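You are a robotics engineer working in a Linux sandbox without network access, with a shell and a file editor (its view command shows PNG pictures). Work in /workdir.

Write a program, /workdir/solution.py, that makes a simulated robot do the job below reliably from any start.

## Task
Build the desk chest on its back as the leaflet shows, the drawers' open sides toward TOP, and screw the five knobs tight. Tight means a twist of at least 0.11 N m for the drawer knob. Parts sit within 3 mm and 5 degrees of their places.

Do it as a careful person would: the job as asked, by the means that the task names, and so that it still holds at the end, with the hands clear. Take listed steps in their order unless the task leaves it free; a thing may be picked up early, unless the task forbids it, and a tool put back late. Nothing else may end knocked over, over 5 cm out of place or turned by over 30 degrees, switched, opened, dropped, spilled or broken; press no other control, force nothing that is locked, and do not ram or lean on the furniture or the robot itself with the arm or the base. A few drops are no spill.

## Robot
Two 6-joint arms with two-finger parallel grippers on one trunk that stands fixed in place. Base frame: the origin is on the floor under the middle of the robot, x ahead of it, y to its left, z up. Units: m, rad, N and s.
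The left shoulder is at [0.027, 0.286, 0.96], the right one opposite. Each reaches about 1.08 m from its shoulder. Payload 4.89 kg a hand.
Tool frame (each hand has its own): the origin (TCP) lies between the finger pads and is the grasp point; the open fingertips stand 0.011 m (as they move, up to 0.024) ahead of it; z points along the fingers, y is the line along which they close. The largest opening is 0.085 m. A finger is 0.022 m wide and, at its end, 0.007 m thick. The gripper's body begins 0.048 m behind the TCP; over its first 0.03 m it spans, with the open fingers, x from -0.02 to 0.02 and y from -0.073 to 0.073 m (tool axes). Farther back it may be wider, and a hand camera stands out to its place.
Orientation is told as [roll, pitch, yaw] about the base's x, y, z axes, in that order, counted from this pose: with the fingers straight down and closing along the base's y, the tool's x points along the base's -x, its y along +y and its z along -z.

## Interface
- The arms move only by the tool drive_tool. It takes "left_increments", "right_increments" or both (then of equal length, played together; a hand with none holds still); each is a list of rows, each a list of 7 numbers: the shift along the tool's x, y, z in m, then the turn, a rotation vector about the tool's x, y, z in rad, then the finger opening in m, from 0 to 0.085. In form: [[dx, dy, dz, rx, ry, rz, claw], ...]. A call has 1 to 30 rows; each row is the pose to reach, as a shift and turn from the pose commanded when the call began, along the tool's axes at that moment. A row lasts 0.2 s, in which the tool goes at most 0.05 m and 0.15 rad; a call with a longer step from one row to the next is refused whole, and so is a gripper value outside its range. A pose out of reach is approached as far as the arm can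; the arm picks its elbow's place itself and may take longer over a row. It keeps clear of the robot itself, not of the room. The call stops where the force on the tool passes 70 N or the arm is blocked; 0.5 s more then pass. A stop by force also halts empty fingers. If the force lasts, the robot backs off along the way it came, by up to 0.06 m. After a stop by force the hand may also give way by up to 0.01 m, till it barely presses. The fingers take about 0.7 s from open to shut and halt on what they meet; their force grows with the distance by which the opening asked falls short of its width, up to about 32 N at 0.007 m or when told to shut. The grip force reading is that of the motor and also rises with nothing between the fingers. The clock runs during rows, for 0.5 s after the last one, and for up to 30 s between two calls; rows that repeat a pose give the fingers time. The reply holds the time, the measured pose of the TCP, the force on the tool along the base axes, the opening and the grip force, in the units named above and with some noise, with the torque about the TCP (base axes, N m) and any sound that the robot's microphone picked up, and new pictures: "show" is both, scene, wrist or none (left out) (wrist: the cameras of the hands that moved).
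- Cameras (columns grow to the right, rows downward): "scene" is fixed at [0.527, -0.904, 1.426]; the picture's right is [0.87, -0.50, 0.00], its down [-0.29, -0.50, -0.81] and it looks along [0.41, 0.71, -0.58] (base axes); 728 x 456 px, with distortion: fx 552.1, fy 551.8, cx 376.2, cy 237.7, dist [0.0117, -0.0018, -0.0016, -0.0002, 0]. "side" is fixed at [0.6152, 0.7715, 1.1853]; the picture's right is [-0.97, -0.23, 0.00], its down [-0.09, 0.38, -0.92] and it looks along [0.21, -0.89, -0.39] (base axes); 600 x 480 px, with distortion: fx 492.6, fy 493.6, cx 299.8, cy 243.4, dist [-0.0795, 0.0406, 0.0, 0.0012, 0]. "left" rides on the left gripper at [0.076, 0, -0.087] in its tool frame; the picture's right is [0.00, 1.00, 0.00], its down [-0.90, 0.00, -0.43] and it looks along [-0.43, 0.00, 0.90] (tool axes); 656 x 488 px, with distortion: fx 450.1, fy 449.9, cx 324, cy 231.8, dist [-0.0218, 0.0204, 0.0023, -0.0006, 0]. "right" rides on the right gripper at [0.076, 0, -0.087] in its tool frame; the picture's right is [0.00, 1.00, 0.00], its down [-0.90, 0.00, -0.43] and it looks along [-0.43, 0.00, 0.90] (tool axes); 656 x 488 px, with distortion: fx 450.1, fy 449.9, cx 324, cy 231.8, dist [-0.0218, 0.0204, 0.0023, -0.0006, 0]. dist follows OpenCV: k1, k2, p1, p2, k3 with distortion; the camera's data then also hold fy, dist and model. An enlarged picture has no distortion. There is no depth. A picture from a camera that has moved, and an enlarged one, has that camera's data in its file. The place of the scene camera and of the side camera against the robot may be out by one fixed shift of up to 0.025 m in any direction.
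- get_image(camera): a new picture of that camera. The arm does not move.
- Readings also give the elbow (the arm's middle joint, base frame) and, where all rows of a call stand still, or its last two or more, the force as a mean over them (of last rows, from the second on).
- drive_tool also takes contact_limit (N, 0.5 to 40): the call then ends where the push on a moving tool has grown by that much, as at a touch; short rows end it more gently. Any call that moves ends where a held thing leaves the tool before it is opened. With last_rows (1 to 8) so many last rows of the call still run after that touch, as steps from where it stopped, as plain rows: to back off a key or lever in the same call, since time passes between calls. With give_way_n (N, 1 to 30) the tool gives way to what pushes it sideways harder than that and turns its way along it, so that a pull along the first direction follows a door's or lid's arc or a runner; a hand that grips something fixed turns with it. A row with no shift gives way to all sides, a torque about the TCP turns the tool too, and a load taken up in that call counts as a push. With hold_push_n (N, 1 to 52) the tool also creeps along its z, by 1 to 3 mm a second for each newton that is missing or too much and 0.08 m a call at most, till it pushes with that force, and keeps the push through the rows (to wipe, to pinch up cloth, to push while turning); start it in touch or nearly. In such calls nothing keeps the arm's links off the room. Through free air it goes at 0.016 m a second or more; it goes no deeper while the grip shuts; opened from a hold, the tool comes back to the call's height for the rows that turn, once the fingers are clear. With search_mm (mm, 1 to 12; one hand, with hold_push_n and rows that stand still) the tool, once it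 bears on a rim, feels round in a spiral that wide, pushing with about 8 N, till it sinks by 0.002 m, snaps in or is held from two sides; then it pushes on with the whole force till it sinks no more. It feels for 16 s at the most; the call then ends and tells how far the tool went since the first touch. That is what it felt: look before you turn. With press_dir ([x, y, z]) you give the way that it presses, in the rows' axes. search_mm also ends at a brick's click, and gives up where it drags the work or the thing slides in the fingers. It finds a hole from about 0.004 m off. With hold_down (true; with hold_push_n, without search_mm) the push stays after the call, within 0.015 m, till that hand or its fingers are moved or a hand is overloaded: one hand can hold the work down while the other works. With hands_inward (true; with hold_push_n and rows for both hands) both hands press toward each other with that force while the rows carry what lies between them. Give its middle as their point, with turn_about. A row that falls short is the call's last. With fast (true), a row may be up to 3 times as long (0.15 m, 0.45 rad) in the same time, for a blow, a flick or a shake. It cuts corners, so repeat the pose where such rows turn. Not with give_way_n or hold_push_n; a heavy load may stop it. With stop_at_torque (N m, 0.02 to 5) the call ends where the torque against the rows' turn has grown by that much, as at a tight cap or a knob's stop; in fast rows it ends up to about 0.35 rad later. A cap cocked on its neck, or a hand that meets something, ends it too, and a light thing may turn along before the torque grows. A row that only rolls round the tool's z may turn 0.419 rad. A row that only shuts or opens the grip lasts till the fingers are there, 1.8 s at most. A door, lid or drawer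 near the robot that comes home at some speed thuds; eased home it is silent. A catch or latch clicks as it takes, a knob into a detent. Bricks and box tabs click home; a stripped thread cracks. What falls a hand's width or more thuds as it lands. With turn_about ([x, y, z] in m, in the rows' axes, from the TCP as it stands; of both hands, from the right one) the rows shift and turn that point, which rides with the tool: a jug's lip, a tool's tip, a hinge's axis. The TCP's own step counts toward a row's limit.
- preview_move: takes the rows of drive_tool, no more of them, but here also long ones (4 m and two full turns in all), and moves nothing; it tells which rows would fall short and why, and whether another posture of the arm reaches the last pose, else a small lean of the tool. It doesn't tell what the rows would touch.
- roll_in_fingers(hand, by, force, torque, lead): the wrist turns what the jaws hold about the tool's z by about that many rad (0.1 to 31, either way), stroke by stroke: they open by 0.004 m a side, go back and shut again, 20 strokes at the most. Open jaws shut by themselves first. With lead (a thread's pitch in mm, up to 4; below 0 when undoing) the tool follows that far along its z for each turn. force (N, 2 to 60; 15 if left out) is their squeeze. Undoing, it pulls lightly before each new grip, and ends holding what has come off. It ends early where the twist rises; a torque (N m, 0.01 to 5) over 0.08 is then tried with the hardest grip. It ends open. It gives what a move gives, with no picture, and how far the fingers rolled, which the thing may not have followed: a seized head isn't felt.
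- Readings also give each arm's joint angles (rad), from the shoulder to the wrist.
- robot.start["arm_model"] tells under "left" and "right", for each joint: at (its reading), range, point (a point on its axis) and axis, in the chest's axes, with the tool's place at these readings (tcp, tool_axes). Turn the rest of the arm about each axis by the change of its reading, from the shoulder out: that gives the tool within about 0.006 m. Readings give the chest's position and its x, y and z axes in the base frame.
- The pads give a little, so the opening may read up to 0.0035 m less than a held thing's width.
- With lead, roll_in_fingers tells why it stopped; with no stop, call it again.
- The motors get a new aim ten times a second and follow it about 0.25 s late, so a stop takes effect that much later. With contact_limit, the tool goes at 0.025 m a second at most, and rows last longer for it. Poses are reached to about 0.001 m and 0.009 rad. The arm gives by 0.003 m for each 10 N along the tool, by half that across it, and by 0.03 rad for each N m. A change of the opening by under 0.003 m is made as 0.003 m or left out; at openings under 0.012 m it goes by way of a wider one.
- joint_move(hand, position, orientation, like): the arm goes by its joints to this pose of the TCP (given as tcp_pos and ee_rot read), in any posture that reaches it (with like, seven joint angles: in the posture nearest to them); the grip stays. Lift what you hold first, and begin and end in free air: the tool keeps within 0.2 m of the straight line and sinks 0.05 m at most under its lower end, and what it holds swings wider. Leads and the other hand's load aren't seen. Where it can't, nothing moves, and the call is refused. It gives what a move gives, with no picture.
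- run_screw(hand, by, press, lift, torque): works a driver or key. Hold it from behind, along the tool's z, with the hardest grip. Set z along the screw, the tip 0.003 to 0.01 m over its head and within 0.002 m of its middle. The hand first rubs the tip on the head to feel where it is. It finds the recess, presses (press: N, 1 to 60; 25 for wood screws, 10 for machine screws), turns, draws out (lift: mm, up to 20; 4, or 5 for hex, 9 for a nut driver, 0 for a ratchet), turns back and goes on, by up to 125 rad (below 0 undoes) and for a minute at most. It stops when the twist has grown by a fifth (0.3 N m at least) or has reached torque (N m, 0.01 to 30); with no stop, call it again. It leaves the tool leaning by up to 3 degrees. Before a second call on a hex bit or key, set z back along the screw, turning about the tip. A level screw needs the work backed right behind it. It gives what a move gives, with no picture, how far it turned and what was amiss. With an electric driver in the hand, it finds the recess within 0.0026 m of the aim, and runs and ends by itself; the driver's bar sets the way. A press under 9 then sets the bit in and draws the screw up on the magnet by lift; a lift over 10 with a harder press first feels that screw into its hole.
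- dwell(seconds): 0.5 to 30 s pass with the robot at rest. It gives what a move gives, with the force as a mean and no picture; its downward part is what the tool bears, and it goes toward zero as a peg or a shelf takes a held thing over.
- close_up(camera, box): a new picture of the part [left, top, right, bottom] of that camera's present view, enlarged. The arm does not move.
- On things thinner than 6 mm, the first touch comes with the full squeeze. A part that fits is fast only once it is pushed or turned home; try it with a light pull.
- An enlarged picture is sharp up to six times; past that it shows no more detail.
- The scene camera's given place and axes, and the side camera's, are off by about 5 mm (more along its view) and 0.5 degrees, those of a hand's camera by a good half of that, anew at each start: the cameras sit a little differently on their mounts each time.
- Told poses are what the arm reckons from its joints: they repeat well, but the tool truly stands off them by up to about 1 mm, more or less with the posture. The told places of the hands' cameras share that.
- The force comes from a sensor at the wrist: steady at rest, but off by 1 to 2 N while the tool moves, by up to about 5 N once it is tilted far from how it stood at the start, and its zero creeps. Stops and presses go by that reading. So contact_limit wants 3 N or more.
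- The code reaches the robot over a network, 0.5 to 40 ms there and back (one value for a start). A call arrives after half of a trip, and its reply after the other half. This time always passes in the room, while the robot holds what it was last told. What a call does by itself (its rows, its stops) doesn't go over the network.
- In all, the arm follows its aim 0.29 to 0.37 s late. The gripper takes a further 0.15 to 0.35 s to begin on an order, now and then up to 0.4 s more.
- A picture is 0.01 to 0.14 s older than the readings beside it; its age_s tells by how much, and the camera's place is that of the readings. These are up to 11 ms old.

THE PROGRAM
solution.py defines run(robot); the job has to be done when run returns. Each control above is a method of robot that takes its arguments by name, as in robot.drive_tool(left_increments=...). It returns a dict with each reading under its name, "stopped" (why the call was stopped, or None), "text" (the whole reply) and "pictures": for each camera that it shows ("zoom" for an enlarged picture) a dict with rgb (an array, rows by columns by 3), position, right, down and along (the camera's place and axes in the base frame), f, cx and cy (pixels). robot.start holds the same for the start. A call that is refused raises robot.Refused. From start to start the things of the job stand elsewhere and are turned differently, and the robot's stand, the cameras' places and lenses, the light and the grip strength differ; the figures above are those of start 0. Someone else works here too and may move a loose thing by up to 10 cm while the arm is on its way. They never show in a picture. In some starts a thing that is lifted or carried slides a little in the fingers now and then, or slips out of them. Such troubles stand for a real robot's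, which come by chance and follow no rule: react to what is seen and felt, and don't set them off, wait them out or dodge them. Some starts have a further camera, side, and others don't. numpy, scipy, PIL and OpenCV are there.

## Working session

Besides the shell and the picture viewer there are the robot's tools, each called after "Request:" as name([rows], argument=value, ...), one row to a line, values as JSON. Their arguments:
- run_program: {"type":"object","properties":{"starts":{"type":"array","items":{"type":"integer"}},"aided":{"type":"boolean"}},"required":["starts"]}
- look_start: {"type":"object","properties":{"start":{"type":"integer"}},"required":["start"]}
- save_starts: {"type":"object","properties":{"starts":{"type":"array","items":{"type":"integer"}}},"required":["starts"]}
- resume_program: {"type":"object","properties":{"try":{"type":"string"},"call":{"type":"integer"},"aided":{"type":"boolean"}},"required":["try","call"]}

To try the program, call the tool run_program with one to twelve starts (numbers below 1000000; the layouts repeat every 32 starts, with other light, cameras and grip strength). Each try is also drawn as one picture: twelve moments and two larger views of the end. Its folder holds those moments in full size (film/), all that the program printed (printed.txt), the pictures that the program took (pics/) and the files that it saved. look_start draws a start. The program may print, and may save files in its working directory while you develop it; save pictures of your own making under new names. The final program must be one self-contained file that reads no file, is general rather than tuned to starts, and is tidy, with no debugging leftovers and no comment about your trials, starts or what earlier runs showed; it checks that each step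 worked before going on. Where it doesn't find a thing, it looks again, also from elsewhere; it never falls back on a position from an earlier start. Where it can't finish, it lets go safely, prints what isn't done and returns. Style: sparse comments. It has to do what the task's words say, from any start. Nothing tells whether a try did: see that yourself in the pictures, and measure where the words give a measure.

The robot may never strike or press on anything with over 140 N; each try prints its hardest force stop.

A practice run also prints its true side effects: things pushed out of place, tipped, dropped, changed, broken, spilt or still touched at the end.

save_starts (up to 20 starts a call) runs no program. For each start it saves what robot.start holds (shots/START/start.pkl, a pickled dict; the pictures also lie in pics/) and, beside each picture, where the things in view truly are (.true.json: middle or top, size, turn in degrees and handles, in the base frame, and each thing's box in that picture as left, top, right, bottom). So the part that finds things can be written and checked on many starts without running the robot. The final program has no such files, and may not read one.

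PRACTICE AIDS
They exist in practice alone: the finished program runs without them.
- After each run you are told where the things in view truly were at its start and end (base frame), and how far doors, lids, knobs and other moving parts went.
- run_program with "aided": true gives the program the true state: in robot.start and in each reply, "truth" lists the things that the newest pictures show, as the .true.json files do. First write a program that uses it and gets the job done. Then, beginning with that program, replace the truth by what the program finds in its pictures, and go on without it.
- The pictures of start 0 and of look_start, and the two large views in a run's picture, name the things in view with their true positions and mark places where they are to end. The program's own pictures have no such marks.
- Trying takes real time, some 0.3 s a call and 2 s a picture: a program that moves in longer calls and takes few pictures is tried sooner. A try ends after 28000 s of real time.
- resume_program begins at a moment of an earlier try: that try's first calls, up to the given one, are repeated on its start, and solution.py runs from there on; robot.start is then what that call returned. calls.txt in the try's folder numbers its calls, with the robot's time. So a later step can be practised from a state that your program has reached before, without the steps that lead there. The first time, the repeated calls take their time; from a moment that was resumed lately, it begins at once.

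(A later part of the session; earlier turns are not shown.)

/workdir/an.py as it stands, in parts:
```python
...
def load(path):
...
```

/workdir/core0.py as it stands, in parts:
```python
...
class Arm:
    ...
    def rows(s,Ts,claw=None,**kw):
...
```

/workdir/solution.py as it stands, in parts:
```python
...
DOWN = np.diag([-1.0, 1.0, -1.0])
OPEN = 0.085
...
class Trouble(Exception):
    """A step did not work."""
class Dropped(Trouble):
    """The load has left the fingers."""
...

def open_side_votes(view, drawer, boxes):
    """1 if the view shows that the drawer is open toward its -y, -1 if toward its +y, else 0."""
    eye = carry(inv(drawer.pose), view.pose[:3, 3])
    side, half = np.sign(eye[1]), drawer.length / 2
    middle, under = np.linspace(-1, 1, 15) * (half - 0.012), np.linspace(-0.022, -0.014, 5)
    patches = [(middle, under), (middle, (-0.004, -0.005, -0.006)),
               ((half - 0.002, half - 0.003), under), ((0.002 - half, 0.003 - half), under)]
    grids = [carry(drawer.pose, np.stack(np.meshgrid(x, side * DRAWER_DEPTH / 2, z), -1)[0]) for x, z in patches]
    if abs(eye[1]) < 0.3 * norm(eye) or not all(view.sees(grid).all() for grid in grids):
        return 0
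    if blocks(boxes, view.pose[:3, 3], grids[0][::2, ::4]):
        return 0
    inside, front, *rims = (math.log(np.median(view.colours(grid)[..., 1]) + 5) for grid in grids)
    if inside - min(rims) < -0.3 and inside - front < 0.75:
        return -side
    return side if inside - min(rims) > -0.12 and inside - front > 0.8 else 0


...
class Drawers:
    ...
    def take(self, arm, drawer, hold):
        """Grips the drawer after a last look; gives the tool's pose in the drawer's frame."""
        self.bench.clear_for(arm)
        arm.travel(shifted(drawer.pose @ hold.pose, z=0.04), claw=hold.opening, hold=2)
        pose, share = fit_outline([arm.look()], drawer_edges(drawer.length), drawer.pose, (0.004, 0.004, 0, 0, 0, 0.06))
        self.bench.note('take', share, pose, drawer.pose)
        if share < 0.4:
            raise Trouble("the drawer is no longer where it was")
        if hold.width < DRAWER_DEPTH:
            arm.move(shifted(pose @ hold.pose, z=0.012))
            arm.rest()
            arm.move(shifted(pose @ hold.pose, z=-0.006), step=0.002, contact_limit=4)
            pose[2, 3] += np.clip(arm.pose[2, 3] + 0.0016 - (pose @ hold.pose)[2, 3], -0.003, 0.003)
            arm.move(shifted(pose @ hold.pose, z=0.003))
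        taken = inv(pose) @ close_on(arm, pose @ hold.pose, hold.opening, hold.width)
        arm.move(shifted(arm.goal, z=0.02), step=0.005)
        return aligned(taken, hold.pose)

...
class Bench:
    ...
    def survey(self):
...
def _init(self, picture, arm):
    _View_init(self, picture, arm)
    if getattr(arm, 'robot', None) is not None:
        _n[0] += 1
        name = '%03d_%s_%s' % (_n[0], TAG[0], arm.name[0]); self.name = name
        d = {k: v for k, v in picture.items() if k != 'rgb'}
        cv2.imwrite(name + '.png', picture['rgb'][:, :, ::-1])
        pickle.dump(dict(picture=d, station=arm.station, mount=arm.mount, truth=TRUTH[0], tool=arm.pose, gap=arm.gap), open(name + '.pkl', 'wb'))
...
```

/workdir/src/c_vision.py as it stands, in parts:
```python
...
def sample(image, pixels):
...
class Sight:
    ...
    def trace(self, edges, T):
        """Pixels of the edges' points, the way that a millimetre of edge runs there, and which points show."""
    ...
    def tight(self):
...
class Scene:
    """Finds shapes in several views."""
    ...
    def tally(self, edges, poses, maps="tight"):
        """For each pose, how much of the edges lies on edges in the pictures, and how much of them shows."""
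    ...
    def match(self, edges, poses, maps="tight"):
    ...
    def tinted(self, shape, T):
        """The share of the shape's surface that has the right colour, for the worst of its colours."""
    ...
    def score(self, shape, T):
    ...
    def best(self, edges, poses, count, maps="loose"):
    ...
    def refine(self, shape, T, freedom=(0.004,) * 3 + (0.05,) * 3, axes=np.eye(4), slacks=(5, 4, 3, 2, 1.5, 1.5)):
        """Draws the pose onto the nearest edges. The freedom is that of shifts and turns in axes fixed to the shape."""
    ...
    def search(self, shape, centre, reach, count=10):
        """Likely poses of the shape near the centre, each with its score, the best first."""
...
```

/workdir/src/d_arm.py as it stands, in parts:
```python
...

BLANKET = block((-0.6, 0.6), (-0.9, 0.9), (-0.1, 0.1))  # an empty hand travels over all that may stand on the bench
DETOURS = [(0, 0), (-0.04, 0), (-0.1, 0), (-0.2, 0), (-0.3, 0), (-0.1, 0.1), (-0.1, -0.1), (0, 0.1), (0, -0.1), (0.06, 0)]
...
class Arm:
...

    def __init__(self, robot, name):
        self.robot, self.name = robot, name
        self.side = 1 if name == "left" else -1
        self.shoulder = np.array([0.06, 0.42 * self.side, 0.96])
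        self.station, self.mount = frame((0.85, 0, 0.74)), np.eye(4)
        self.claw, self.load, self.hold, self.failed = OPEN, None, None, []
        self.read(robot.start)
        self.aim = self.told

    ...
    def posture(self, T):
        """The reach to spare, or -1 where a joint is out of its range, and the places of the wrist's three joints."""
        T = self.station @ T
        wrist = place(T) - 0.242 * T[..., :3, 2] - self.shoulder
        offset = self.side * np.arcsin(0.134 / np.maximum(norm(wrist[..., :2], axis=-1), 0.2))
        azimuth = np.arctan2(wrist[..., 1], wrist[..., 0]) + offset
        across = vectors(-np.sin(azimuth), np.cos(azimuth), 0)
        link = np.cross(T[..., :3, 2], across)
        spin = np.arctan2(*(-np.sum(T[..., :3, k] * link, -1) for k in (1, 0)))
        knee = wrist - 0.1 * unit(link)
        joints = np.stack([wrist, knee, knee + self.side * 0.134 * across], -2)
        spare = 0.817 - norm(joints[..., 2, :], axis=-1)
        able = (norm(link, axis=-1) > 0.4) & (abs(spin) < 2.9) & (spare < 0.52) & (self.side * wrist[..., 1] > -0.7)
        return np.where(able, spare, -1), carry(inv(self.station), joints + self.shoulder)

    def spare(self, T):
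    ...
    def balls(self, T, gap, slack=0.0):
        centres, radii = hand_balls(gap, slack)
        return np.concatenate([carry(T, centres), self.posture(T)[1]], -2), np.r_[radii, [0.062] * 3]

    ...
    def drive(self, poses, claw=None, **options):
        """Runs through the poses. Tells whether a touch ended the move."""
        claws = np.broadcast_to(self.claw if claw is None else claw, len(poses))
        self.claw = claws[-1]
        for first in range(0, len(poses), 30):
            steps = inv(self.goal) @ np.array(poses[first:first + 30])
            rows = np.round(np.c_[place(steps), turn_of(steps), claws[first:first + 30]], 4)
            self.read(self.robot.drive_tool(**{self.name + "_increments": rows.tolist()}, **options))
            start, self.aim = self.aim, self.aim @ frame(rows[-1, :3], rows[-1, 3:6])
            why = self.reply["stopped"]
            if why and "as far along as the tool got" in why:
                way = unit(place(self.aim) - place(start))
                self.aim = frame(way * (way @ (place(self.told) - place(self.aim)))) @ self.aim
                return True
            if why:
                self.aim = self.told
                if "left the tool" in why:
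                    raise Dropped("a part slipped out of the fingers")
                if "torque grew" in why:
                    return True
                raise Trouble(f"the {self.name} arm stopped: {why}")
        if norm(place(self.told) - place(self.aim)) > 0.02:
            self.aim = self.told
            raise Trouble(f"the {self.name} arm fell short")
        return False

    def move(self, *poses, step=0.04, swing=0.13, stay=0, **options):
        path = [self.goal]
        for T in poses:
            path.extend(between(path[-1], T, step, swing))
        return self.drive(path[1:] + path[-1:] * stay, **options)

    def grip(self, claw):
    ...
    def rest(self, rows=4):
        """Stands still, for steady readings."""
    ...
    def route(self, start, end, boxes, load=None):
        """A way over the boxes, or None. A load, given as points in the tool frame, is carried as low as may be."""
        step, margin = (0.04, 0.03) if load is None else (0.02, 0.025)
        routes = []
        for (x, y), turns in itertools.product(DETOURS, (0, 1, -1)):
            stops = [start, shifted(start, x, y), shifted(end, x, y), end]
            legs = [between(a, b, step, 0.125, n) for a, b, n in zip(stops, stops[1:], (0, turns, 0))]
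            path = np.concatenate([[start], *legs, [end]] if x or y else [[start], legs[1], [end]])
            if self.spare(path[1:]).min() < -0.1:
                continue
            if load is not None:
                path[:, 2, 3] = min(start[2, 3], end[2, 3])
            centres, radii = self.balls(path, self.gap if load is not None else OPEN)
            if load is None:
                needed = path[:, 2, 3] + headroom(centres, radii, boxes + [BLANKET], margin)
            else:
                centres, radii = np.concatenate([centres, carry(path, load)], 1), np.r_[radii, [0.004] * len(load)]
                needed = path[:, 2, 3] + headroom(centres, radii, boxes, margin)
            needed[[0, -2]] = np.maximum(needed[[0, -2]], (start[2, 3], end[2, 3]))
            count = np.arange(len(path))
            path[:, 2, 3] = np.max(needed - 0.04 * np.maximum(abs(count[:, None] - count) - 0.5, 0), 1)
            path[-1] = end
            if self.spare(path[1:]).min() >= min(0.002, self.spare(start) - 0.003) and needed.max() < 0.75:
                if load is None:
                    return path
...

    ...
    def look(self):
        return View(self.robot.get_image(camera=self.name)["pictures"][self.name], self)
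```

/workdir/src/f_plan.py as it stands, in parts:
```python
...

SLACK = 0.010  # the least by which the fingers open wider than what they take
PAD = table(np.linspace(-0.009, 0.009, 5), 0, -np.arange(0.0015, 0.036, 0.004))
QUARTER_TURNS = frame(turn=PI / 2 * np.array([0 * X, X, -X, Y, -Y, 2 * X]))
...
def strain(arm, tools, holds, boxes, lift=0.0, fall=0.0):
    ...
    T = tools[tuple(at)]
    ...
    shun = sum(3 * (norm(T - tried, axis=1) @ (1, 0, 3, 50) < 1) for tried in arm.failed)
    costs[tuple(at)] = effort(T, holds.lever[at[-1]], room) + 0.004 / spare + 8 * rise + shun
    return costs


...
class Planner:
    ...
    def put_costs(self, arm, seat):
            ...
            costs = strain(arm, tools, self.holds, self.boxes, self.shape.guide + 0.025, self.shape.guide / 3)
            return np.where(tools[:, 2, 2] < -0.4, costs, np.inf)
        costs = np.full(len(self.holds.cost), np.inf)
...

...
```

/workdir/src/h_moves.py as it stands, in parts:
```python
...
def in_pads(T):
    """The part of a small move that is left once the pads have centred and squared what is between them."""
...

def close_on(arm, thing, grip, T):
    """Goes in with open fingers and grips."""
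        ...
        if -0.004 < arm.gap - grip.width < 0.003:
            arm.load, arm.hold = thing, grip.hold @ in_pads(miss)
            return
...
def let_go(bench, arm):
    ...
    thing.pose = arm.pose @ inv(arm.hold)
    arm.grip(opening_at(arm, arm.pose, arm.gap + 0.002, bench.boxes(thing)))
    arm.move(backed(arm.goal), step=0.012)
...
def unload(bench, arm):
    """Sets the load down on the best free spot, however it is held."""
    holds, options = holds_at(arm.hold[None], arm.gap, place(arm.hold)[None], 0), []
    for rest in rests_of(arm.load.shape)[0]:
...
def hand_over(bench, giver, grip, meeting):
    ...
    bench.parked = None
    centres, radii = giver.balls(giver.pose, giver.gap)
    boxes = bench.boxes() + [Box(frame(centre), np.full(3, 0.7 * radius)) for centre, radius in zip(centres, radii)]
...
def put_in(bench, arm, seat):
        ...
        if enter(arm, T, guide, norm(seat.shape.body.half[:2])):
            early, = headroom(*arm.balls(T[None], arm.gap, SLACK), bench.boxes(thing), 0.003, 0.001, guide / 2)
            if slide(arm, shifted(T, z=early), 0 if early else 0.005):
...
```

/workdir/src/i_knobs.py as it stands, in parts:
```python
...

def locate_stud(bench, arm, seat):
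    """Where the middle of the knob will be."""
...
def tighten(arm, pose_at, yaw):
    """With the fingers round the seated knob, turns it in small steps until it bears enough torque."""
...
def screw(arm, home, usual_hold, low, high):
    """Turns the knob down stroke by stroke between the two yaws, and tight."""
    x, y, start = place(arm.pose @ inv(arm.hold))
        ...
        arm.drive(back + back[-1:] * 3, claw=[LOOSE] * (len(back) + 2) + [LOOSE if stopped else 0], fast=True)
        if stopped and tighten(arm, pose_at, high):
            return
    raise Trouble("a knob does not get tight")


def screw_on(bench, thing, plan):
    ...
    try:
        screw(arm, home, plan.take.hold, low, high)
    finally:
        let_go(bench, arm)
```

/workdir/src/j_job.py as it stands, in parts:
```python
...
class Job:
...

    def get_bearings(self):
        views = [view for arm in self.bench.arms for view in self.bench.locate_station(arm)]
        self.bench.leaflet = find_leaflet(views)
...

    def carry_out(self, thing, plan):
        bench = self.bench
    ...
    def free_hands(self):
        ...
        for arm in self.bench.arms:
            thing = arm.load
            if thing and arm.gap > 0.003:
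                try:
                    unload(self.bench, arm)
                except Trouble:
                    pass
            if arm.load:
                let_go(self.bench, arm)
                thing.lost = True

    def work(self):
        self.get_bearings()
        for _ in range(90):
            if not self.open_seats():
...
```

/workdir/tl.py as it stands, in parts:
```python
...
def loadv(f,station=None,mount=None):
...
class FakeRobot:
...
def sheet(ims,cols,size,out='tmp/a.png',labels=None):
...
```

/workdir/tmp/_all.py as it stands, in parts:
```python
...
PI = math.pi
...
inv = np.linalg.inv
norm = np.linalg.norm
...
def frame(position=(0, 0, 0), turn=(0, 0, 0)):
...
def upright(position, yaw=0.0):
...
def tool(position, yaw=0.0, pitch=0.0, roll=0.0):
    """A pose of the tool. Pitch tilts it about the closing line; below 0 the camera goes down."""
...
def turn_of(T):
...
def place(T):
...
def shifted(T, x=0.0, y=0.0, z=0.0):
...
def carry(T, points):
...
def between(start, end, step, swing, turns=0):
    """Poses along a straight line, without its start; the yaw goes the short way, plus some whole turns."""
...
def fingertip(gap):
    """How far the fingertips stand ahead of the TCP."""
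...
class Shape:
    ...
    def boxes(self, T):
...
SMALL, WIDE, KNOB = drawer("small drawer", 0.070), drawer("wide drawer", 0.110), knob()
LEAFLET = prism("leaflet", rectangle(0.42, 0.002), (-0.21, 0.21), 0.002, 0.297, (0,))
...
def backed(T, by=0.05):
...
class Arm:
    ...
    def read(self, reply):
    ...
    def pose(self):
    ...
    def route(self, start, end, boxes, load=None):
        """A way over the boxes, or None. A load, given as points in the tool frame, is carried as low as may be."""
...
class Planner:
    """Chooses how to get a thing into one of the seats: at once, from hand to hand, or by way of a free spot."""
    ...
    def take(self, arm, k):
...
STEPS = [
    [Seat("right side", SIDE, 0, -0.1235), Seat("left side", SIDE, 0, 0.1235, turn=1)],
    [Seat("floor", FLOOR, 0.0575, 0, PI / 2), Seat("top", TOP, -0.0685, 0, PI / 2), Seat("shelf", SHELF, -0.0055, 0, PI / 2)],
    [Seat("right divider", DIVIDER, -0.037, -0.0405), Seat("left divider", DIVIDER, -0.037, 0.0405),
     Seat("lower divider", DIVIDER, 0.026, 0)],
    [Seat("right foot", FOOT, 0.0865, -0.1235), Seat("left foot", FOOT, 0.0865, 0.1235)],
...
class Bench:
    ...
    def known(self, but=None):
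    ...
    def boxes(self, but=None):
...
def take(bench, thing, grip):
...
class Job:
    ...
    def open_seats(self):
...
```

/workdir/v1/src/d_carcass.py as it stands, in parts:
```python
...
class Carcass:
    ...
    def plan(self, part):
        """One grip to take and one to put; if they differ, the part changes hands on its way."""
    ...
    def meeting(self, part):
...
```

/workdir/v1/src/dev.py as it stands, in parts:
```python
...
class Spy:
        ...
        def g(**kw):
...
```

```bash
cd /workdir; cat > tmp/p2.py <<'P'
exec(open('/workdir/tl.py').read())
import json
OS={0:(0.899,-0.1),4:(0.899,-0.1),5:(0.899,-0.05),6:(0.849,0),15:(0.849,0),9:(0.849,0.05)}
for k in (1,8,11,14): OS[k]=(0.849,-0.1)
for k in (2,3,7,10,12,13): OS[k]=(0.849,-0.05)
def setup(n,O=None):
    job=Job(FakeRobot(n)); b=job.bench; S=frame((*OS[n],0.74))
    for a in b.arms: a.station=S if O is None else frame((*O,0.74))
    d=json.load(open(glob.glob(f'/workdir/shots/{n}/pics/*scene.true.json')[0])); d=d if isinstance(d,list) else d['things']
    for t in d:
        sh={'small drawer':SMALL,'wide drawer':WIDE,'drawer knob':KNOB}.get(t['name'])
        if sh:
            th=next(x for x in b.things if x.lost and x.shape is sh); th.lost=False
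            th.pose=upright((*(np.array(t['centre'][:2])-OS[n]),sh.height/2),np.radians(t['yaw']))
    b.leaflet=upright((0.17,0.1,0))@frame(turn=0.52*Y)@upright(LEAFLET.body.half*Z,PI/2)
    return job,b
def desc(g):
    z=g.hold[:3,2]; tip=carry(g.hold,(0,0,fingertip(g.width)))
    return '%s w%.0f tip%s tilt%.2f'%(g.arm.name[0],g.width*1000,np.round(tip*1000).astype(int),np.arccos(-g.tool[2,2]))
def show(b,th,plan,t):
    if plan is None: print('   NO PLAN',th.shape.name); return
    a=plan.take.arm; boxes=b.boxes(th)
    park=tool(carry(inv(a.station),a.shoulder+(0.45,0.05*a.side,0.08)))
    r0=a.route(park,backed(plan.take.tool),b.boxes())
    end=plan.meeting@plan.take.hold if plan.meeting is not None else shifted(plan.put.tool,z=0.025+(th.shape.guide if plan.seat else 0))
    a.gap=plan.take.width; load=carry(inv(plan.take.hold),th.shape.core); t1=time.time()
    r1=a.route(shifted(plan.take.tool,z=0.018),end,boxes,load)
    print('  %-13s %.2f %s %s'%(th.shape.name,plan.cost,desc(plan.take),'' if np.allclose(plan.take.tool,plan.take.pose@plan.take.hold) else 'LEAN %.2f'%norm(turn_of(plan.take.tool@inv(plan.take.pose@plan.take.hold)))),'->',('HAND '+desc(plan.put) if plan.meeting is not None else plan.seat.name if plan.seat else 'spot %s up%s'%(place(plan.put.pose).round(2),plan.put.pose[2,:3].round())), 'R',None if r0 is None else len(r0),None if r1 is None else (len(r1),round(carry(r1,load)[...,2].min(1).mean(),3)),'%.1f+%.1fs'%(t1-t,time.time()-t1))
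def play(job,b,steps):
    for step in steps:
        for _ in range(14):
            seats=[s for s in step if s in job.open_seats()]
            things=[t for t in b.things if not t.seat and not t.lost and set(t.seats)&set(seats)]
            if not things: break
            if step in STEPS[-2:]: things.sort(key=lambda t:norm(place(t.pose)[:2]))
            th=things[0]; t=time.time(); plan=Planner(b,th,[s for s in th.seats if s in seats][:1 if th.shape is KNOB else 5]).best(); show(b,th,plan,t)
            if plan is None: th.lost=True; continue
            th.pose=plan.put.pose; th.seat=plan.seat
if __name__=='__main__':
  for n in map(int,sys.argv[1:]):
    print('layout',n,OS[n]); job,b=setup(n); play(job,b,STEPS)
P
python3 tmp/p2.py 0 9
```

```text
layout 0 (0.899, -0.1)
  side          1.44 r w14 tip[-19   0  27] tilt0.52  -> right side R 22 (28, np.float64(0.07)) 0.2+0.1s
  side          0.59 l w14 tip[-3  0  9] tilt0.26  -> left side R 11 (18, np.float64(0.097)) 0.1+0.1s
  floor         5.07 l w12 tip[ 0  0 17] tilt0.13  -> spot [-0.18  0.    0.04] up[0. 0. 1.] R 15 (21, np.float64(0.092)) 1.5+0.2s
  floor         2.32 r w12 tip[-20   0   8] tilt0.79  -> floor R 17 (15, np.float64(0.106)) 0.5+0.2s
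  top           1.51 l w12 tip[ 0  0 26] tilt0.52  -> top R 16 (20, np.float64(0.116)) 1.3+0.2s
  shelf         5.51 l w12 tip[20  0  8] tilt0.67 LEAN 0.16 -> shelf R 17 (20, np.float64(0.114)) 2.3+0.2s
  divider       0.83 r w10 tip[ 6  0 17] tilt0.26  -> right divider R 19 (16, np.float64(0.114)) 2.9+0.1s
  divider       0.89 l w10 tip[ 6  0 17] tilt0.26  -> left divider R 14 (14, np.float64(0.096)) 2.2+0.1s
  divider       1.63 r w10 tip[ 6  0 26] tilt0.52  -> lower divider R 21 (19, np.float64(0.092)) 1.7+0.1s
  foot          1.02 r w28 tip[ 6  0 17] tilt0.26  -> right foot R 19 (24, np.float64(0.112)) 2.4+0.2s
  foot          1.70 l w28 tip[8 0 8] tilt0.52  -> left foot R 12 (18, np.float64(0.075)) 1.1+0.1s
  small drawer  2.44 r w70 tip[  0 -10  34] tilt0.52  -> drawer 3 R 23 (68, np.float64(0.079)) 4.4+0.1s
  small drawer  1.10 r w70 tip[ 0  0 26] tilt0.13  -> drawer 4 R 13 (15, np.float64(0.112)) 1.8+0.2s
  wide drawer   3.04 r w6 tip[ 0  6 49] tilt0.50  -> drawer 1 R 16 (22, np.float64(0.107)) 3.4+0.3s
  wide drawer   1.57 r w50 tip[11  0 26] tilt0.26  -> drawer 2 R 24 (17, np.float64(0.09)) 0.7+0.2s
  small drawer  1.24 r w50 tip[ 0  0 26] tilt0.26  -> drawer 5 R 10 (18, np.float64(0.08)) 1.1+0.1s
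  knob          1.21 r w23 tip[ 2  0 -2] tilt0.40  -> knob 1 R 12 (29, np.float64(0.07)) 0.4+0.1s
layout 9 (0.849, 0.05)
  side          0.67 l w14 tip[-3  0 18] tilt0.26  -> right side R 9 (28, np.float64(0.07)) 0.1+0.1s
  side          0.42 l w14 tip[-3  0 -9] tilt0.00  -> left side R 10 (18, np.float64(0.096)) 0.1+0.1s
  floor         1.09 l w12 tip[ 0  0 17] tilt0.39  -> floor R 15 (19, np.float64(0.115)) 1.1+0.2s
  top           0.56 l w12 tip[ 0  0 17] tilt0.00  -> top R 15 (20, np.float64(0.116)) 1.3+0.2s
  shelf         1.11 l w12 tip[0 0 8] tilt0.13  -> shelf R 15 (20, np.float64(0.115)) 1.2+0.2s
  divider       0.60 l w10 tip[ 0  0 17] tilt0.00  -> right divider R 12 (16, np.float64(0.114)) 2.9+0.1s
  divider       0.55 l w10 tip[ 0  0 17] tilt0.00  -> left divider R 11 (14, np.float64(0.096)) 2.3+0.1s
  divider       0.64 l w10 tip[ 6  0 -8] tilt0.13  -> lower divider R 11 (19, np.float64(0.092)) 2.1+0.1s
  foot          1.16 r w28 tip[ 6  0 26] tilt0.39  -> right foot R 22 (24, np.float64(0.112)) 2.3+0.2s
  foot          0.76 l w28 tip[ 2  0 17] tilt0.13  -> left foot R 9 (18, np.float64(0.075)) 1.5+0.1s
  small drawer  1.45 l w50 tip[ 7  0 26] tilt0.26  -> drawer 3 R 21 (19, np.float64(0.11)) 3.0+0.2s
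  wide drawer   6.99 r w6 tip[ 0 -8 51] tilt0.70  -> spot [ 0.05 -0.24  0.04] up[0. 0. 1.] R 18 (14, np.float64(0.078)) 2.0+0.2s
  wide drawer   1.77 r w50 tip[11  0 26] tilt0.26  -> drawer 2 R 15 (15, np.float64(0.112)) 1.2+0.2s
  small drawer  1.12 r w70 tip[ 0  0 26] tilt0.13  -> drawer 4 R 11 (31, np.float64(0.087)) 2.2+0.2s
  wide drawer   2.32 r w50 tip[11  0 26] tilt0.65  -> drawer 1 R 25 (67, np.float64(0.048)) 1.0+0.1s
  small drawer  1.24 r w50 tip[ 0  0 26] tilt0.26  -> drawer 5 R 19 (25, np.float64(0.06)) 1.5+0.1s
  knob          1.25 l w23 tip[ 3  0 -2] tilt0.50  -> knob 1 R 24 (27, np.float64(0.085)) 0.3+0.1s
```

```bash
cd /workdir; python3 - <<'P'
s=open('src/d_arm.py').read()
s=s.replace('''"""The reach to spare, or -1 where a joint is out of its range, and the places of the wrist's three joints."""''','''"""The reach to spare (-1 where a joint is out of its range), the last joint's angle, the wrist's three joints."""''')
s=s.replace("return np.where(able, spare, -1), carry(","return np.where(able, spare, -1), spin, carry(").replace("self.posture(T)[1]], -2)","self.posture(T)[2]], -2)")
s=s.replace('''                if "left the tool" in why:
                    raise Dropped("a part slipped out of the fingers")
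''','''                if self.load and ("left the tool" in why or self.gap < self.width - 0.004):
                    self.lose_load()
''')
s=s.replace('''    def move(self, *poses''','''    def lose_load(self):
        thing, self.load = self.load, None
        thing.pose, thing.lost = self.pose @ inv(self.hold), True
        self.grip(self.width + SLACK)
        self.move(backed(self.goal), step=0.02)
        raise Dropped(f"a {thing.shape.name} slipped out of the fingers")

    def move(self, *poses''')
s=s.replace("self.claw, self.load, self.hold, self.failed = OPEN, None, None, []","self.claw, self.failed = OPEN, []\n        self.load = self.hold = self.width = None")
s=s.replace("self.gap if load is not None else OPEN","OPEN if load is None else self.width")
s=s.replace("BLANKET = ","SLACK = 0.010  # the least by which the fingers open wider than what they take\nBLANKET = ")
open('src/d_arm.py','w').write(s)
s=open('src/f_plan.py').read()
s=s.replace("SLACK = 0.010  # the least by which the fingers open wider than what they take\n","")
s=s.replace("+ 0.004 / spare + 8 * rise + shun","+ 0.004 / spare + 0.02 * arm.posture(T)[1] ** 2 + 8 * rise + shun")
s=s.replace("return np.where(tools[:, 2, 2] < -0.4, costs, np.inf)","return np.where((tools[:, 2, 2] < -0.4) & (self.holds.width > 0.008), costs, np.inf)")
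open('src/f_plan.py','w').write(s)
s=open('src/h_moves.py').read()
s=s.replace("arm.load, arm.hold = thing, grip.hold @ in_pads(miss)","arm.load, arm.hold, arm.width = thing, grip.hold @ in_pads(miss), grip.width")
s=s.replace("arm.gap + 0.002, bench","arm.width, bench").replace("arm.hold[None], arm.gap,","arm.hold[None], arm.width,").replace("giver.pose, giver.gap)","giver.pose, giver.width)").replace("T[None], arm.gap, SLACK","T[None], arm.width, SLACK")
open('src/h_moves.py','w').write(s)
s=open('src/i_knobs.py').read()
s=s.replace('''    try:
        screw(arm, home, plan.take.hold, low, high)
    finally:
        let_go(bench, arm)
''','''    tight = screw(arm, home, plan.take.hold, low, high)
    let_go(bench, arm)
    if not tight:
        raise Trouble("a knob does not get tight")
''').replace('''        if stopped and tighten(arm, pose_at, high):
            return
    raise Trouble("a knob does not get tight")
''','''        if stopped and tighten(arm, pose_at, high):
            return True
    return False
''').replace('''between the two yaws, and tight."""''','''between the two yaws; tells whether it got tight."""''')
open('src/i_knobs.py','w').write(s)
s=open('src/j_job.py').read()
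s=s.replace('''            thing = arm.load
            if thing and arm.gap > 0.003:
                try:
                    unload(self.bench, arm)
                except Trouble:
                    pass
            if arm.load:
                let_go(self.bench, arm)
                thing.lost = True
''','''            try:
                if arm.load:
                    unload(self.bench, arm)
            except Trouble:
                if arm.load:
                    let_go(self.bench, arm)
''')
open('src/j_job.py','w').write(s)
P
sed -i 's/a.gap=plan.take.width/a.width=plan.take.width/' tmp/p2.py
cat > src/dev.py <<'P'


# ---- development only
import pickle, os, time, traceback, base64, random
np.set_printoptions(suppress=True, linewidth=200, precision=4)
_LOG = open('log.txt', 'w')
def L(*a):
    print(*map(short, a), file=_LOG); _LOG.flush()
def short(x):
    if isinstance(x, np.ndarray) and x.shape == (4, 4): return 'T%s%s' % (x[:3, 3].round(4), turn_of(x @ DOWN if x[2, 2] < -0.3 else x).round(2))
    if isinstance(x, Arm): return x.name
    if isinstance(x, (float, np.floating)): return '%.3f' % x
    return str(x)
def diff(A, B):
    D = inv(A) @ B
    return 'd%s%s' % ((place(D) * 1000).round(1), (turn_of(D) * 1000).round().astype(int))
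_n, TAG, TRUTH, CALLS, JOB, ALL = [0], ['v'], [None], [0], [None], {}
DROP = {}
RESUME = {}
class Spy:
    def __init__(s, robot): s._r = robot; s.start = robot.start; s.Refused = robot.Refused
    def __getattr__(s, k):
        f = getattr(s._r, k)
        def g(**kw):
            r = f(**kw); CALLS[0] += 1
            if r.get('truth') and r.get('pictures'):
                T = r['truth']; TRUTH[0] = T if isinstance(T, list) else T['things']
            return r
        return g
def nearest(shape, T):
    arm = JOB[0].bench.right if T[1, 3] < 0 else JOB[0].bench.left
    c = carry(arm.station @ T, (0, 0, 0.0045 * (shape in DRAWERS)))
    ts = [t for t in TRUTH[0] or [] if shape.name in t['name']]
    if not ts: return 'truth -'
    t = min(ts, key=lambda t: norm(np.array(t['centre']) - c))
    return 'truth%s y%s t%s' % (((np.array(t['centre']) - c) * 1000).round().astype(int), t['yaw'], t['tilt'])
def state():
    b = JOB[0].bench; seats = list(itertools.chain(*STEPS))
    return dict(arms=[(a.station, a.mount, a.aim, a.claw) for a in b.arms], leaflet=b.leaflet, parked=b.arms.index(b.parked) if b.parked else None,
                things=[(t.pose, t.lost, seats.index(t.seat) if t.seat else None) for t in b.things],
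                loads=[(b.things.index(a.load), a.hold, a.width) if a.load else None for a in b.arms])
def restore(b, st):
    seats = list(itertools.chain(*STEPS))
    for a, v in zip(b.arms, st['arms']): a.station, a.mount, a.aim, a.claw = v
    b.leaflet = st['leaflet']; b.parked = None if st['parked'] is None else b.arms[st['parked']]
    for t, (pose, lost, seat) in zip(b.things, st['things']): t.pose, t.lost, t.seat = pose, lost, None if seat is None else seats[seat]
def hook(owner, name):
    def deco(f):
        old = owner[name] if isinstance(owner, dict) else getattr(owner, name)
        def new(*a, **k): return f(old, *a, **k)
        owner.__setitem__(name, new) if isinstance(owner, dict) else setattr(owner, name, new)
    return deco
G = globals()
@hook(View, '__init__')
def _(old, self, picture, arm):
    old(self, picture, arm)
    _n[0] += 1
    self.name = name = '%03d_%s_%s' % (_n[0], TAG[0], arm.name[0])
    cv2.imwrite(name + '.png', picture['rgb'][:, :, ::-1])
    pickle.dump(dict(picture={k: v for k, v in picture.items() if k != 'rgb'}, station=arm.station, mount=arm.mount, truth=TRUTH[0], tool=arm.pose, gap=arm.gap, state=state()), open(name + '.pkl', 'wb'))
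@hook(Arm, 'drive')
def _(old, self, poses, claw=None, **o):
    try:
        return old(self, poses, claw, **o)
    finally:
        e = np.r_[self.pose[:3, 3] - poses[-1][:3, 3], turn_of(self.pose @ inv(poses[-1]))] * 1000
        extra = [l for l in self.reply['text'].split('\n') if l.startswith('heard')]
        L('   ', CALLS[0], self.name[0], 't%.0f' % self.reply['time'], len(poses), self.pose, 'e', np.round(e, 1), 'F', np.round(self.force, 1), 'M', np.round(self.moment, 2), 'g', '%.4f' % self.gap, 'm%.3f' % self.spare(self.pose), (self.reply['stopped'] or '')[8:75], *extra)
def tagged(owner, name, tag):
    @hook(owner, name)
    def _(old, *a, **k):
        before, TAG[0] = TAG[0], tag
        try: return old(*a, **k)
        finally: TAG[0] = before
for o, n, t in ((Bench, 'locate_station', 'cal'), (Bench, 'survey', 'sur'), (Bench, 'study', 'study'), (Bench, 'review', 'rev'), (Bench, 'search', 'close'),
                (G, 'take', 'take'), (G, 'regard', 'held'), (G, 'locate_stud', 'stud'), (G, 'set_on', 'seton'), (Job, 'carry_out', 'home')): tagged(o, n, t)
@hook(Bench, 'check')
def _(old, self, thing, views):
    before, sc = thing.pose, Scene(views, self.known(thing))
    r = old(self, thing, views)
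    T = sc.refine(thing.shape, thing.pose) if thing.seat else thing.pose
    L(' check', views[-1].name, thing.shape.name, 'LOST' if thing.lost else 'seated' if thing.seat else 'ok', 's%.2f' % sc.score(thing.shape, T), 'vis%.2f' % sc.tally(thing.shape.edges, T)[1], diff(before, T), nearest(thing.shape, T))
    return r
@hook(Scene, 'search')
def _(old, self, shape, centre, reach, *a):
    t = time.time(); r = old(self, shape, centre, reach, *a)
    L(' search', self.sights[-1].view.name, shape.name, centre.round(3), [round(float(s), 2) for s, _ in r[:3]], *([r[0][1], nearest(shape, r[0][1])] if r else []), '%.0fs' % (time.time() - t))
    return r
@hook(Scene, 'open_side')
def _(old, *a):
    r = old(*a); L(' votes', r); return r
@hook(Bench, 'survey')
def _(old, self):
    old(self); L('SURVEY lost:', [t.shape.name for t in self.lost()])
@hook(Planner, 'best')
def _(old, self, aside=False):
    t = time.time(); p = old(self, aside)
    def desc(g): return '%s w%.0f tip%s tilt%.2f' % (g.arm.name[0], g.width * 1000, np.round(carry(g.hold, (0, 0, fingertip(g.width))) * 1000).astype(int), np.arccos(-g.tool[2, 2]))
    L('PLAN', self.shape.name, self.thing.pose, 'aside' * aside, *(['NONE'] if p is None else ['%.2f' % p.cost, desc(p.take), '->', 'HAND ' + desc(p.put) if p.meeting is not None else p.seat.name if p.seat else short(p.put.pose)]))
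    return p
@hook(G, 'close_on')
def _(old, arm, thing, grip, T):
    L(' last look', diff(grip.tool, T)); return old(arm, thing, grip, T)
@hook(G, 'regard')
def _(old, bench, arm, first=False):
    before = arm.hold; hold, score = r = old(bench, arm, first)
    L(' regard', _n[0], 'first' * first, 's%.2f' % score, diff(before, hold), 'TAKEN' * (arm.hold is not before), nearest(arm.load.shape, arm.pose @ inv(arm.hold)))
    return r
@hook(G, 'enter')
def _(old, *a):
    r = old(*a)
    if not r: L(' enter failed')
    return r
@hook(G, 'screw')
def _(old, *a):
    t = a[0].reply['time']; r = old(*a); L(' screw', r, '%.0fs' % (a[0].reply['time'] - t), a[3], a[4]); return r
@hook(Job, 'advance')
def _(old, self):
    self.bench.left.rest(1)
    pickle.dump(state(), open('state_%d.pkl' % CALLS[0], 'wb'))
    L('ADVANCE call', CALLS[0], 'open', len(self.open_seats()))
    try: return old(self)
    except Trouble as e:
        L('TROUBLE', e); ALL['troubles'] = ALL.get('troubles', 0) + 1
        if ALL['troubles'] > DROP.get('most', 8): raise RuntimeError('too many troubles')
        raise
@hook(Arm, 'travel')
def _(old, self, end, boxes, **o):
    if self.load and random.random() < DROP.get(self.load.shape.name, 0) and not getattr(self.load, 'dropped', False):
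        self.load.dropped = True
        path = self.route(self.goal, end, boxes, carry(inv(self.hold), self.load.shape.core))
        k = random.randrange(len(path)); rows = [self.goal]
        for T in path[:k + 1]: rows.extend(between(rows[-1], T, 0.048, 0.14))
        more = list(rows)
        for T in path[k + 1:k + 3]: more.extend(between(more[-1], T, 0.048, 0.14))
        more = more[:len(rows) + 1]
        self.drive(more[1:], claw=[0] * (len(more) - 3) + [min(OPEN, self.width + 0.008)] * 2 if len(more) > 3 else min(OPEN, self.width + 0.008))
        L('FORCED DROP', self.load.shape.name, k, len(path), self.pose @ inv(self.hold))
        self.lose_load()
    return old(self, end, boxes, **o)
@hook(Job, '__init__')
def _(old, self, robot):
    old(self, robot); JOB[0] = self
@hook(Job, 'get_bearings')
def _(old, self):
    key = round(self.bench.left.reply['time'], 1)
    if key > 1:
        restore(self.bench, pickle.loads(base64.b64decode(min(RESUME.items(), key=lambda kv: abs(kv[0] - key))[1])))
        ALL.get('resumed', lambda job: None)(self)
    else:
        old(self); L('BEARINGS', self.bench.left.station, self.bench.right.station, self.bench.leaflet)
@hook(G, 'run')
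def _(old, robot):
    robot = Spy(robot)
    try: old(robot); L('END', [s.name for s in JOB[0].open_seats()])
    except Exception as e:
        L('CRASH', traceback.format_exc()[-900:]); print('CRASH', repr(e))
P
cat > b.sh <<'P'
#!/bin/bash
# b.sh [experiment] : builds solution.py with debug hooks
cd /workdir; cat src/?_*.py src/dev.py ${1:+src/$1.py} > solution.py; python3 -c "import ast;ast.parse(open('solution.py').read())"
P
cat > rs.sh <<'P'
#!/bin/bash
# rs.sh run:call ... : appends saved states to solution.py for resume_program
cd /workdir; python3 - "$@" <<'Q'
import sys,base64,re
for a in sys.argv[1:]:
    run,call=a.split(':')
    t=[float(re.search(r' t(\d+) ',l).group(1)) for l in open(f'runs/{run}/log.txt') if l.startswith(f'    {call} ')][0]
    open('solution.py','a').write('\nRESUME[%r] = %r\n'%(t,base64.b64encode(open(f'runs/{run}/state_{call}.pkl','rb').read())))
Q
P
./b.sh; cat > tmp/s1.py <<'P'
exec(open('/workdir/tmp/p2.py').read().split("if __name__")[0])
for run in sys.argv[1:]:
    fs=sorted(glob.glob(f'/workdir/runs/{run}/*_sur_r.png'))[:5]; views=[loadv(f) for f in fs]
    n=int(run.split('start')[1]); job=Job(FakeRobot(n)); b=job.bench
    it=iter(views); b.look=lambda *a:next(it); b.clear_for=lambda a:a
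    oldr=Scene.ranked
    def rk(self,shape,poses):
        r=oldr(self,shape,poses); print('   ',shape.name,[(round(float(s),2),round(float(T[2,2]),1)) for s,T in r]); return r
    Scene.ranked=rk
    t=time.time(); b.survey(); Scene.ranked=oldr; print(run,[t.shape.name for t in b.lost()],'%.1fs'%(time.time()-t))
P
ls runs | tr '\n' ' '; python3 tmp/s1.py 023_start1 023_start2 023_start3 023_start5 023_start6 023_start9
```

```text
002_start1 003_start0 004_start0 005_start1 006_start1 006_start9 007_start1 008_start1 009_start1 010_start1 011_start1 012_start1 013_start1 014_start1 015_start0 015_start14 015_start2 015_start5 015_start7 015_start9 016_start0 017_start14 017_start2 017_start7 017_start9 018_start0 019_start0 020_start0 021_start0 022_start0 023_start1 023_start12 023_start13 023_start2 023_start3 023_start5 023_start6 023_start7 023_start8 023_start9 024_start12 024_start8 025_start12 026_start33 026_start34 026_start35 026_start37 026_start38 026_start39 026_start41 026_start42 026_start43 026_start45 026_start46 026_start47 027_start1     wide drawer [(0.65, 1.0), (0.62, 1.0), (0.38, 1.0), (0.31, 1.0), (0.29, 1.0), (0.29, 1.0), (0.28, 1.0), (0.27, 1.0), (0.24, 1.0), (0.2, 1.0), (0.2, 1.0), (0.18, 1.0), (0.16, -1.0), (0.16, 1.0), (0.12, 1.0), (0.09, 1.0)]
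    small drawer [(0.54, 1.0), (0.53, 1.0), (0.51, 1.0), (0.22, 1.0), (0.18, 1.0), (0.13, 1.0), (0.11, 1.0), (0.08, 1.0)]
    knob [(0.7, 1.0), (0.68, 1.0), (0.66, 1.0), (0.66, 1.0), (0.58, 1.0), (0.34, 0.2), (0.34, 0.2), (0.29, 0.2), (0.27, -1.0)]
023_start1 [] 8.9s
    wide drawer [(0.43, 1.0), (0.31, 1.0), (0.26, 1.0), (0.21, 1.0), (0.21, 1.0), (0.2, 1.0), (0.12, 1.0), (0.11, 1.0), (0.09, 1.0)]
    small drawer [(0.39, 1.0), (0.38, -1.0), (0.35, 1.0), (0.33, 1.0), (0.26, 1.0), (0.24, 1.0), (0.22, 1.0), (0.13, 1.0), (0.12, 1.0), (0.11, 1.0), (0.08, -1.0)]
    knob [(0.69, 1.0), (0.68, 1.0), (0.67, 1.0), (0.65, 1.0), (0.51, 0.9), (0.4, 0.2), (0.38, 0.2), (0.36, 0.2), (0.36, 0.2), (0.32, 0.2)]
023_start2 ['wide drawer', 'wide drawer', 'small drawer', 'small drawer', 'small drawer'] 7.3s
    wide drawer [(0.38, 1.0), (0.37, 1.0), (0.27, 1.0), (0.27, 1.0), (0.2, 1.0), (0.16, -1.0), (0.13, 1.0), (0.12, 1.0), (0.11, 1.0), (0.06, 1.0)]
    small drawer [(0.37, 1.0), (0.35, 1.0), (0.32, 1.0), (0.31, 1.0), (0.28, 1.0), (0.23, 1.0), (0.2, 1.0), (0.16, 1.0), (0.16, 1.0), (0.1, 1.0), (0.09, 1.0), (0.08, 1.0)]
    knob [(0.67, 1.0), (0.65, 1.0), (0.58, 1.0), (0.57, 1.0), (0.55, 1.0), (0.44, 0.9), (0.23, 0.2)]
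023_start3 ['wide drawer', 'wide drawer', 'small drawer', 'small drawer', 'small drawer'] 5.7s
    wide drawer [(0.52, 1.0), (0.35, 1.0), (0.35, 1.0), (0.34, -1.0), (0.33, 1.0), (0.23, 1.0), (0.14, 1.0), (0.14, 1.0), (0.11, 1.0), (0.09, 1.0)]
    small drawer [(0.54, 1.0), (0.52, 1.0), (0.47, 1.0), (0.31, 1.0), (0.23, 1.0), (0.17, 1.0), (0.13, 1.0), (0.12, 1.0), (0.07, 1.0)]
    knob [(0.7, 1.0), (0.69, 1.0), (0.66, 1.0), (0.65, 1.0), (0.58, 1.0), (0.39, 0.2), (0.39, 0.2), (0.33, 0.2), (0.33, 0.2), (0.3, 0.2)]
023_start5 ['wide drawer'] 7.3s
    wide drawer [(0.58, 1.0), (0.5, 1.0), (0.35, -1.0), (0.34, 1.0), (0.29, 1.0), (0.26, 1.0), (0.26, 1.0), (0.25, 1.0), (0.24, 1.0), (0.22, 1.0), (0.2, 1.0), (0.2, 1.0), (0.19, 1.0), (0.16, 1.0), (0.11, 1.0), (0.08, 1.0)]
    small drawer [(0.52, 1.0), (0.51, 1.0), (0.5, 1.0), (0.2, 1.0), (0.17, 1.0), (0.17, 1.0), (0.12, 1.0), (0.11, 1.0), (0.07, 1.0)]
    knob [(0.71, 1.0), (0.67, 1.0), (0.65, 1.0), (0.64, 1.0), (0.59, 1.0), (0.49, 1.0), (0.37, 0.2), (0.31, 1.0), (0.31, -1.0)]
023_start6 [] 7.2s
    wide drawer [(0.68, 1.0), (0.64, 1.0), (0.35, 1.0), (0.32, 1.0), (0.29, 1.0), (0.25, 1.0), (0.25, 1.0), (0.24, 1.0), (0.23, 1.0), (0.23, 1.0), (0.2, 1.0), (0.18, 1.0), (0.16, -1.0), (0.12, 1.0), (0.07, 1.0), (0.07, 1.0)]
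    small drawer [(0.67, 1.0), (0.65, 1.0), (0.56, 1.0), (0.15, 1.0), (0.11, 1.0), (0.1, 1.0), (0.09, 1.0)]
    knob [(0.69, 1.0), (0.66, 1.0), (0.65, 1.0), (0.63, 1.0), (0.63, 1.0), (0.36, 0.2), (0.33, 0.5), (0.31, 0.2)]
023_start9 [] 6.5s
```

```bash
cd /workdir; cat > tmp/s2.py <<'P'
exec(open('/workdir/tmp/p2.py').read().split("if __name__")[0])
ims=[];labels=[]
for run in sys.argv[1:]:
    fs=sorted(glob.glob(f'/workdir/runs/{run}/*_sur_r.png'))[:5]; views=[loadv(f) for f in fs]
    n=int(run.split('start')[1]); job,b=setup(n)
    sc=Scene(views,b.known()[:10])
    for th in b.things[10:15]:
        T=sc.refine(th.shape,th.pose); sh=th.shape
        out=[]
        for tint,points in sh.skin.items():
            rgb=np.concatenate([sample(s.view.rgb,px[seen]) for s in sc.sights for px,_,seen in [s.trace(points,T)]])
            r,y=-np.diff(np.log(rgb+5)).T
            out.append('%s %.2f r%.2f y%.2f R%.0f'%(tint.__name__,tint(r,y).mean(),np.median(r),np.median(y),np.median(rgb[:,0])))
        full=Scene(views,b.known(th))
        print(run,sh.name,'match %.2f (known %.2f)'%(sc.match(sh.edges,T),full.match(sh.edges,T)),'tint %.2f'%sc.tinted(sh,T),out)
    ims+= [v.rgb[:,:,::-1].clip(0,255).astype(np.uint8) for v in views[2:5]]
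sheet(ims,3,(500,372))
P
python3 tmp/s2.py 023_start2 023_start3
```

```text
023_start2 wide drawer match 0.74 (known 0.74) tint 0.03 ['brown 0.01 r0.35 y0.47 R108', 'pale 1.00 r0.14 y0.45 R143']
023_start2 wide drawer match 0.71 (known 0.71) tint 0.27 ['brown 0.27 r0.37 y0.49 R79', 'pale 1.00 r0.18 y0.47 R120']
023_start2 small drawer match 0.70 (known 0.70) tint 0.20 ['brown 0.18 r0.39 y0.51 R99', 'pale 1.00 r0.16 y0.43 R155']
023_start2 small drawer match 0.74 (known 0.74) tint 0.09 ['brown 0.08 r0.38 y0.54 R78', 'pale 1.00 r0.16 y0.46 R149']
023_start2 small drawer match 0.73 (known 0.73) tint 0.14 ['brown 0.13 r0.22 y0.31 R140', 'pale 0.99 r0.14 y0.41 R154']
023_start3 wide drawer match 0.74 (known 0.74) tint 0.12 ['brown 0.11 r0.27 y0.40 R82', 'pale 0.98 r0.14 y0.43 R106']
023_start3 wide drawer match 0.62 (known 0.69) tint 0.29 ['brown 0.27 r0.26 y0.31 R80', 'pale 0.97 r0.23 y0.54 R64']
023_start3 small drawer match 0.68 (known 0.68) tint 0.15 ['brown 0.14 r0.32 y0.44 R103', 'pale 0.99 r0.12 y0.42 R149']
023_start3 small drawer match 0.66 (known 0.66) tint 0.20 ['brown 0.18 r0.28 y0.37 R101', 'pale 1.00 r0.11 y0.43 R113']
023_start3 small drawer match 0.72 (known 0.72) tint 0.05 ['brown 0.03 r0.18 y0.30 R127', 'pale 0.82 r0.05 y0.28 R154']
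```

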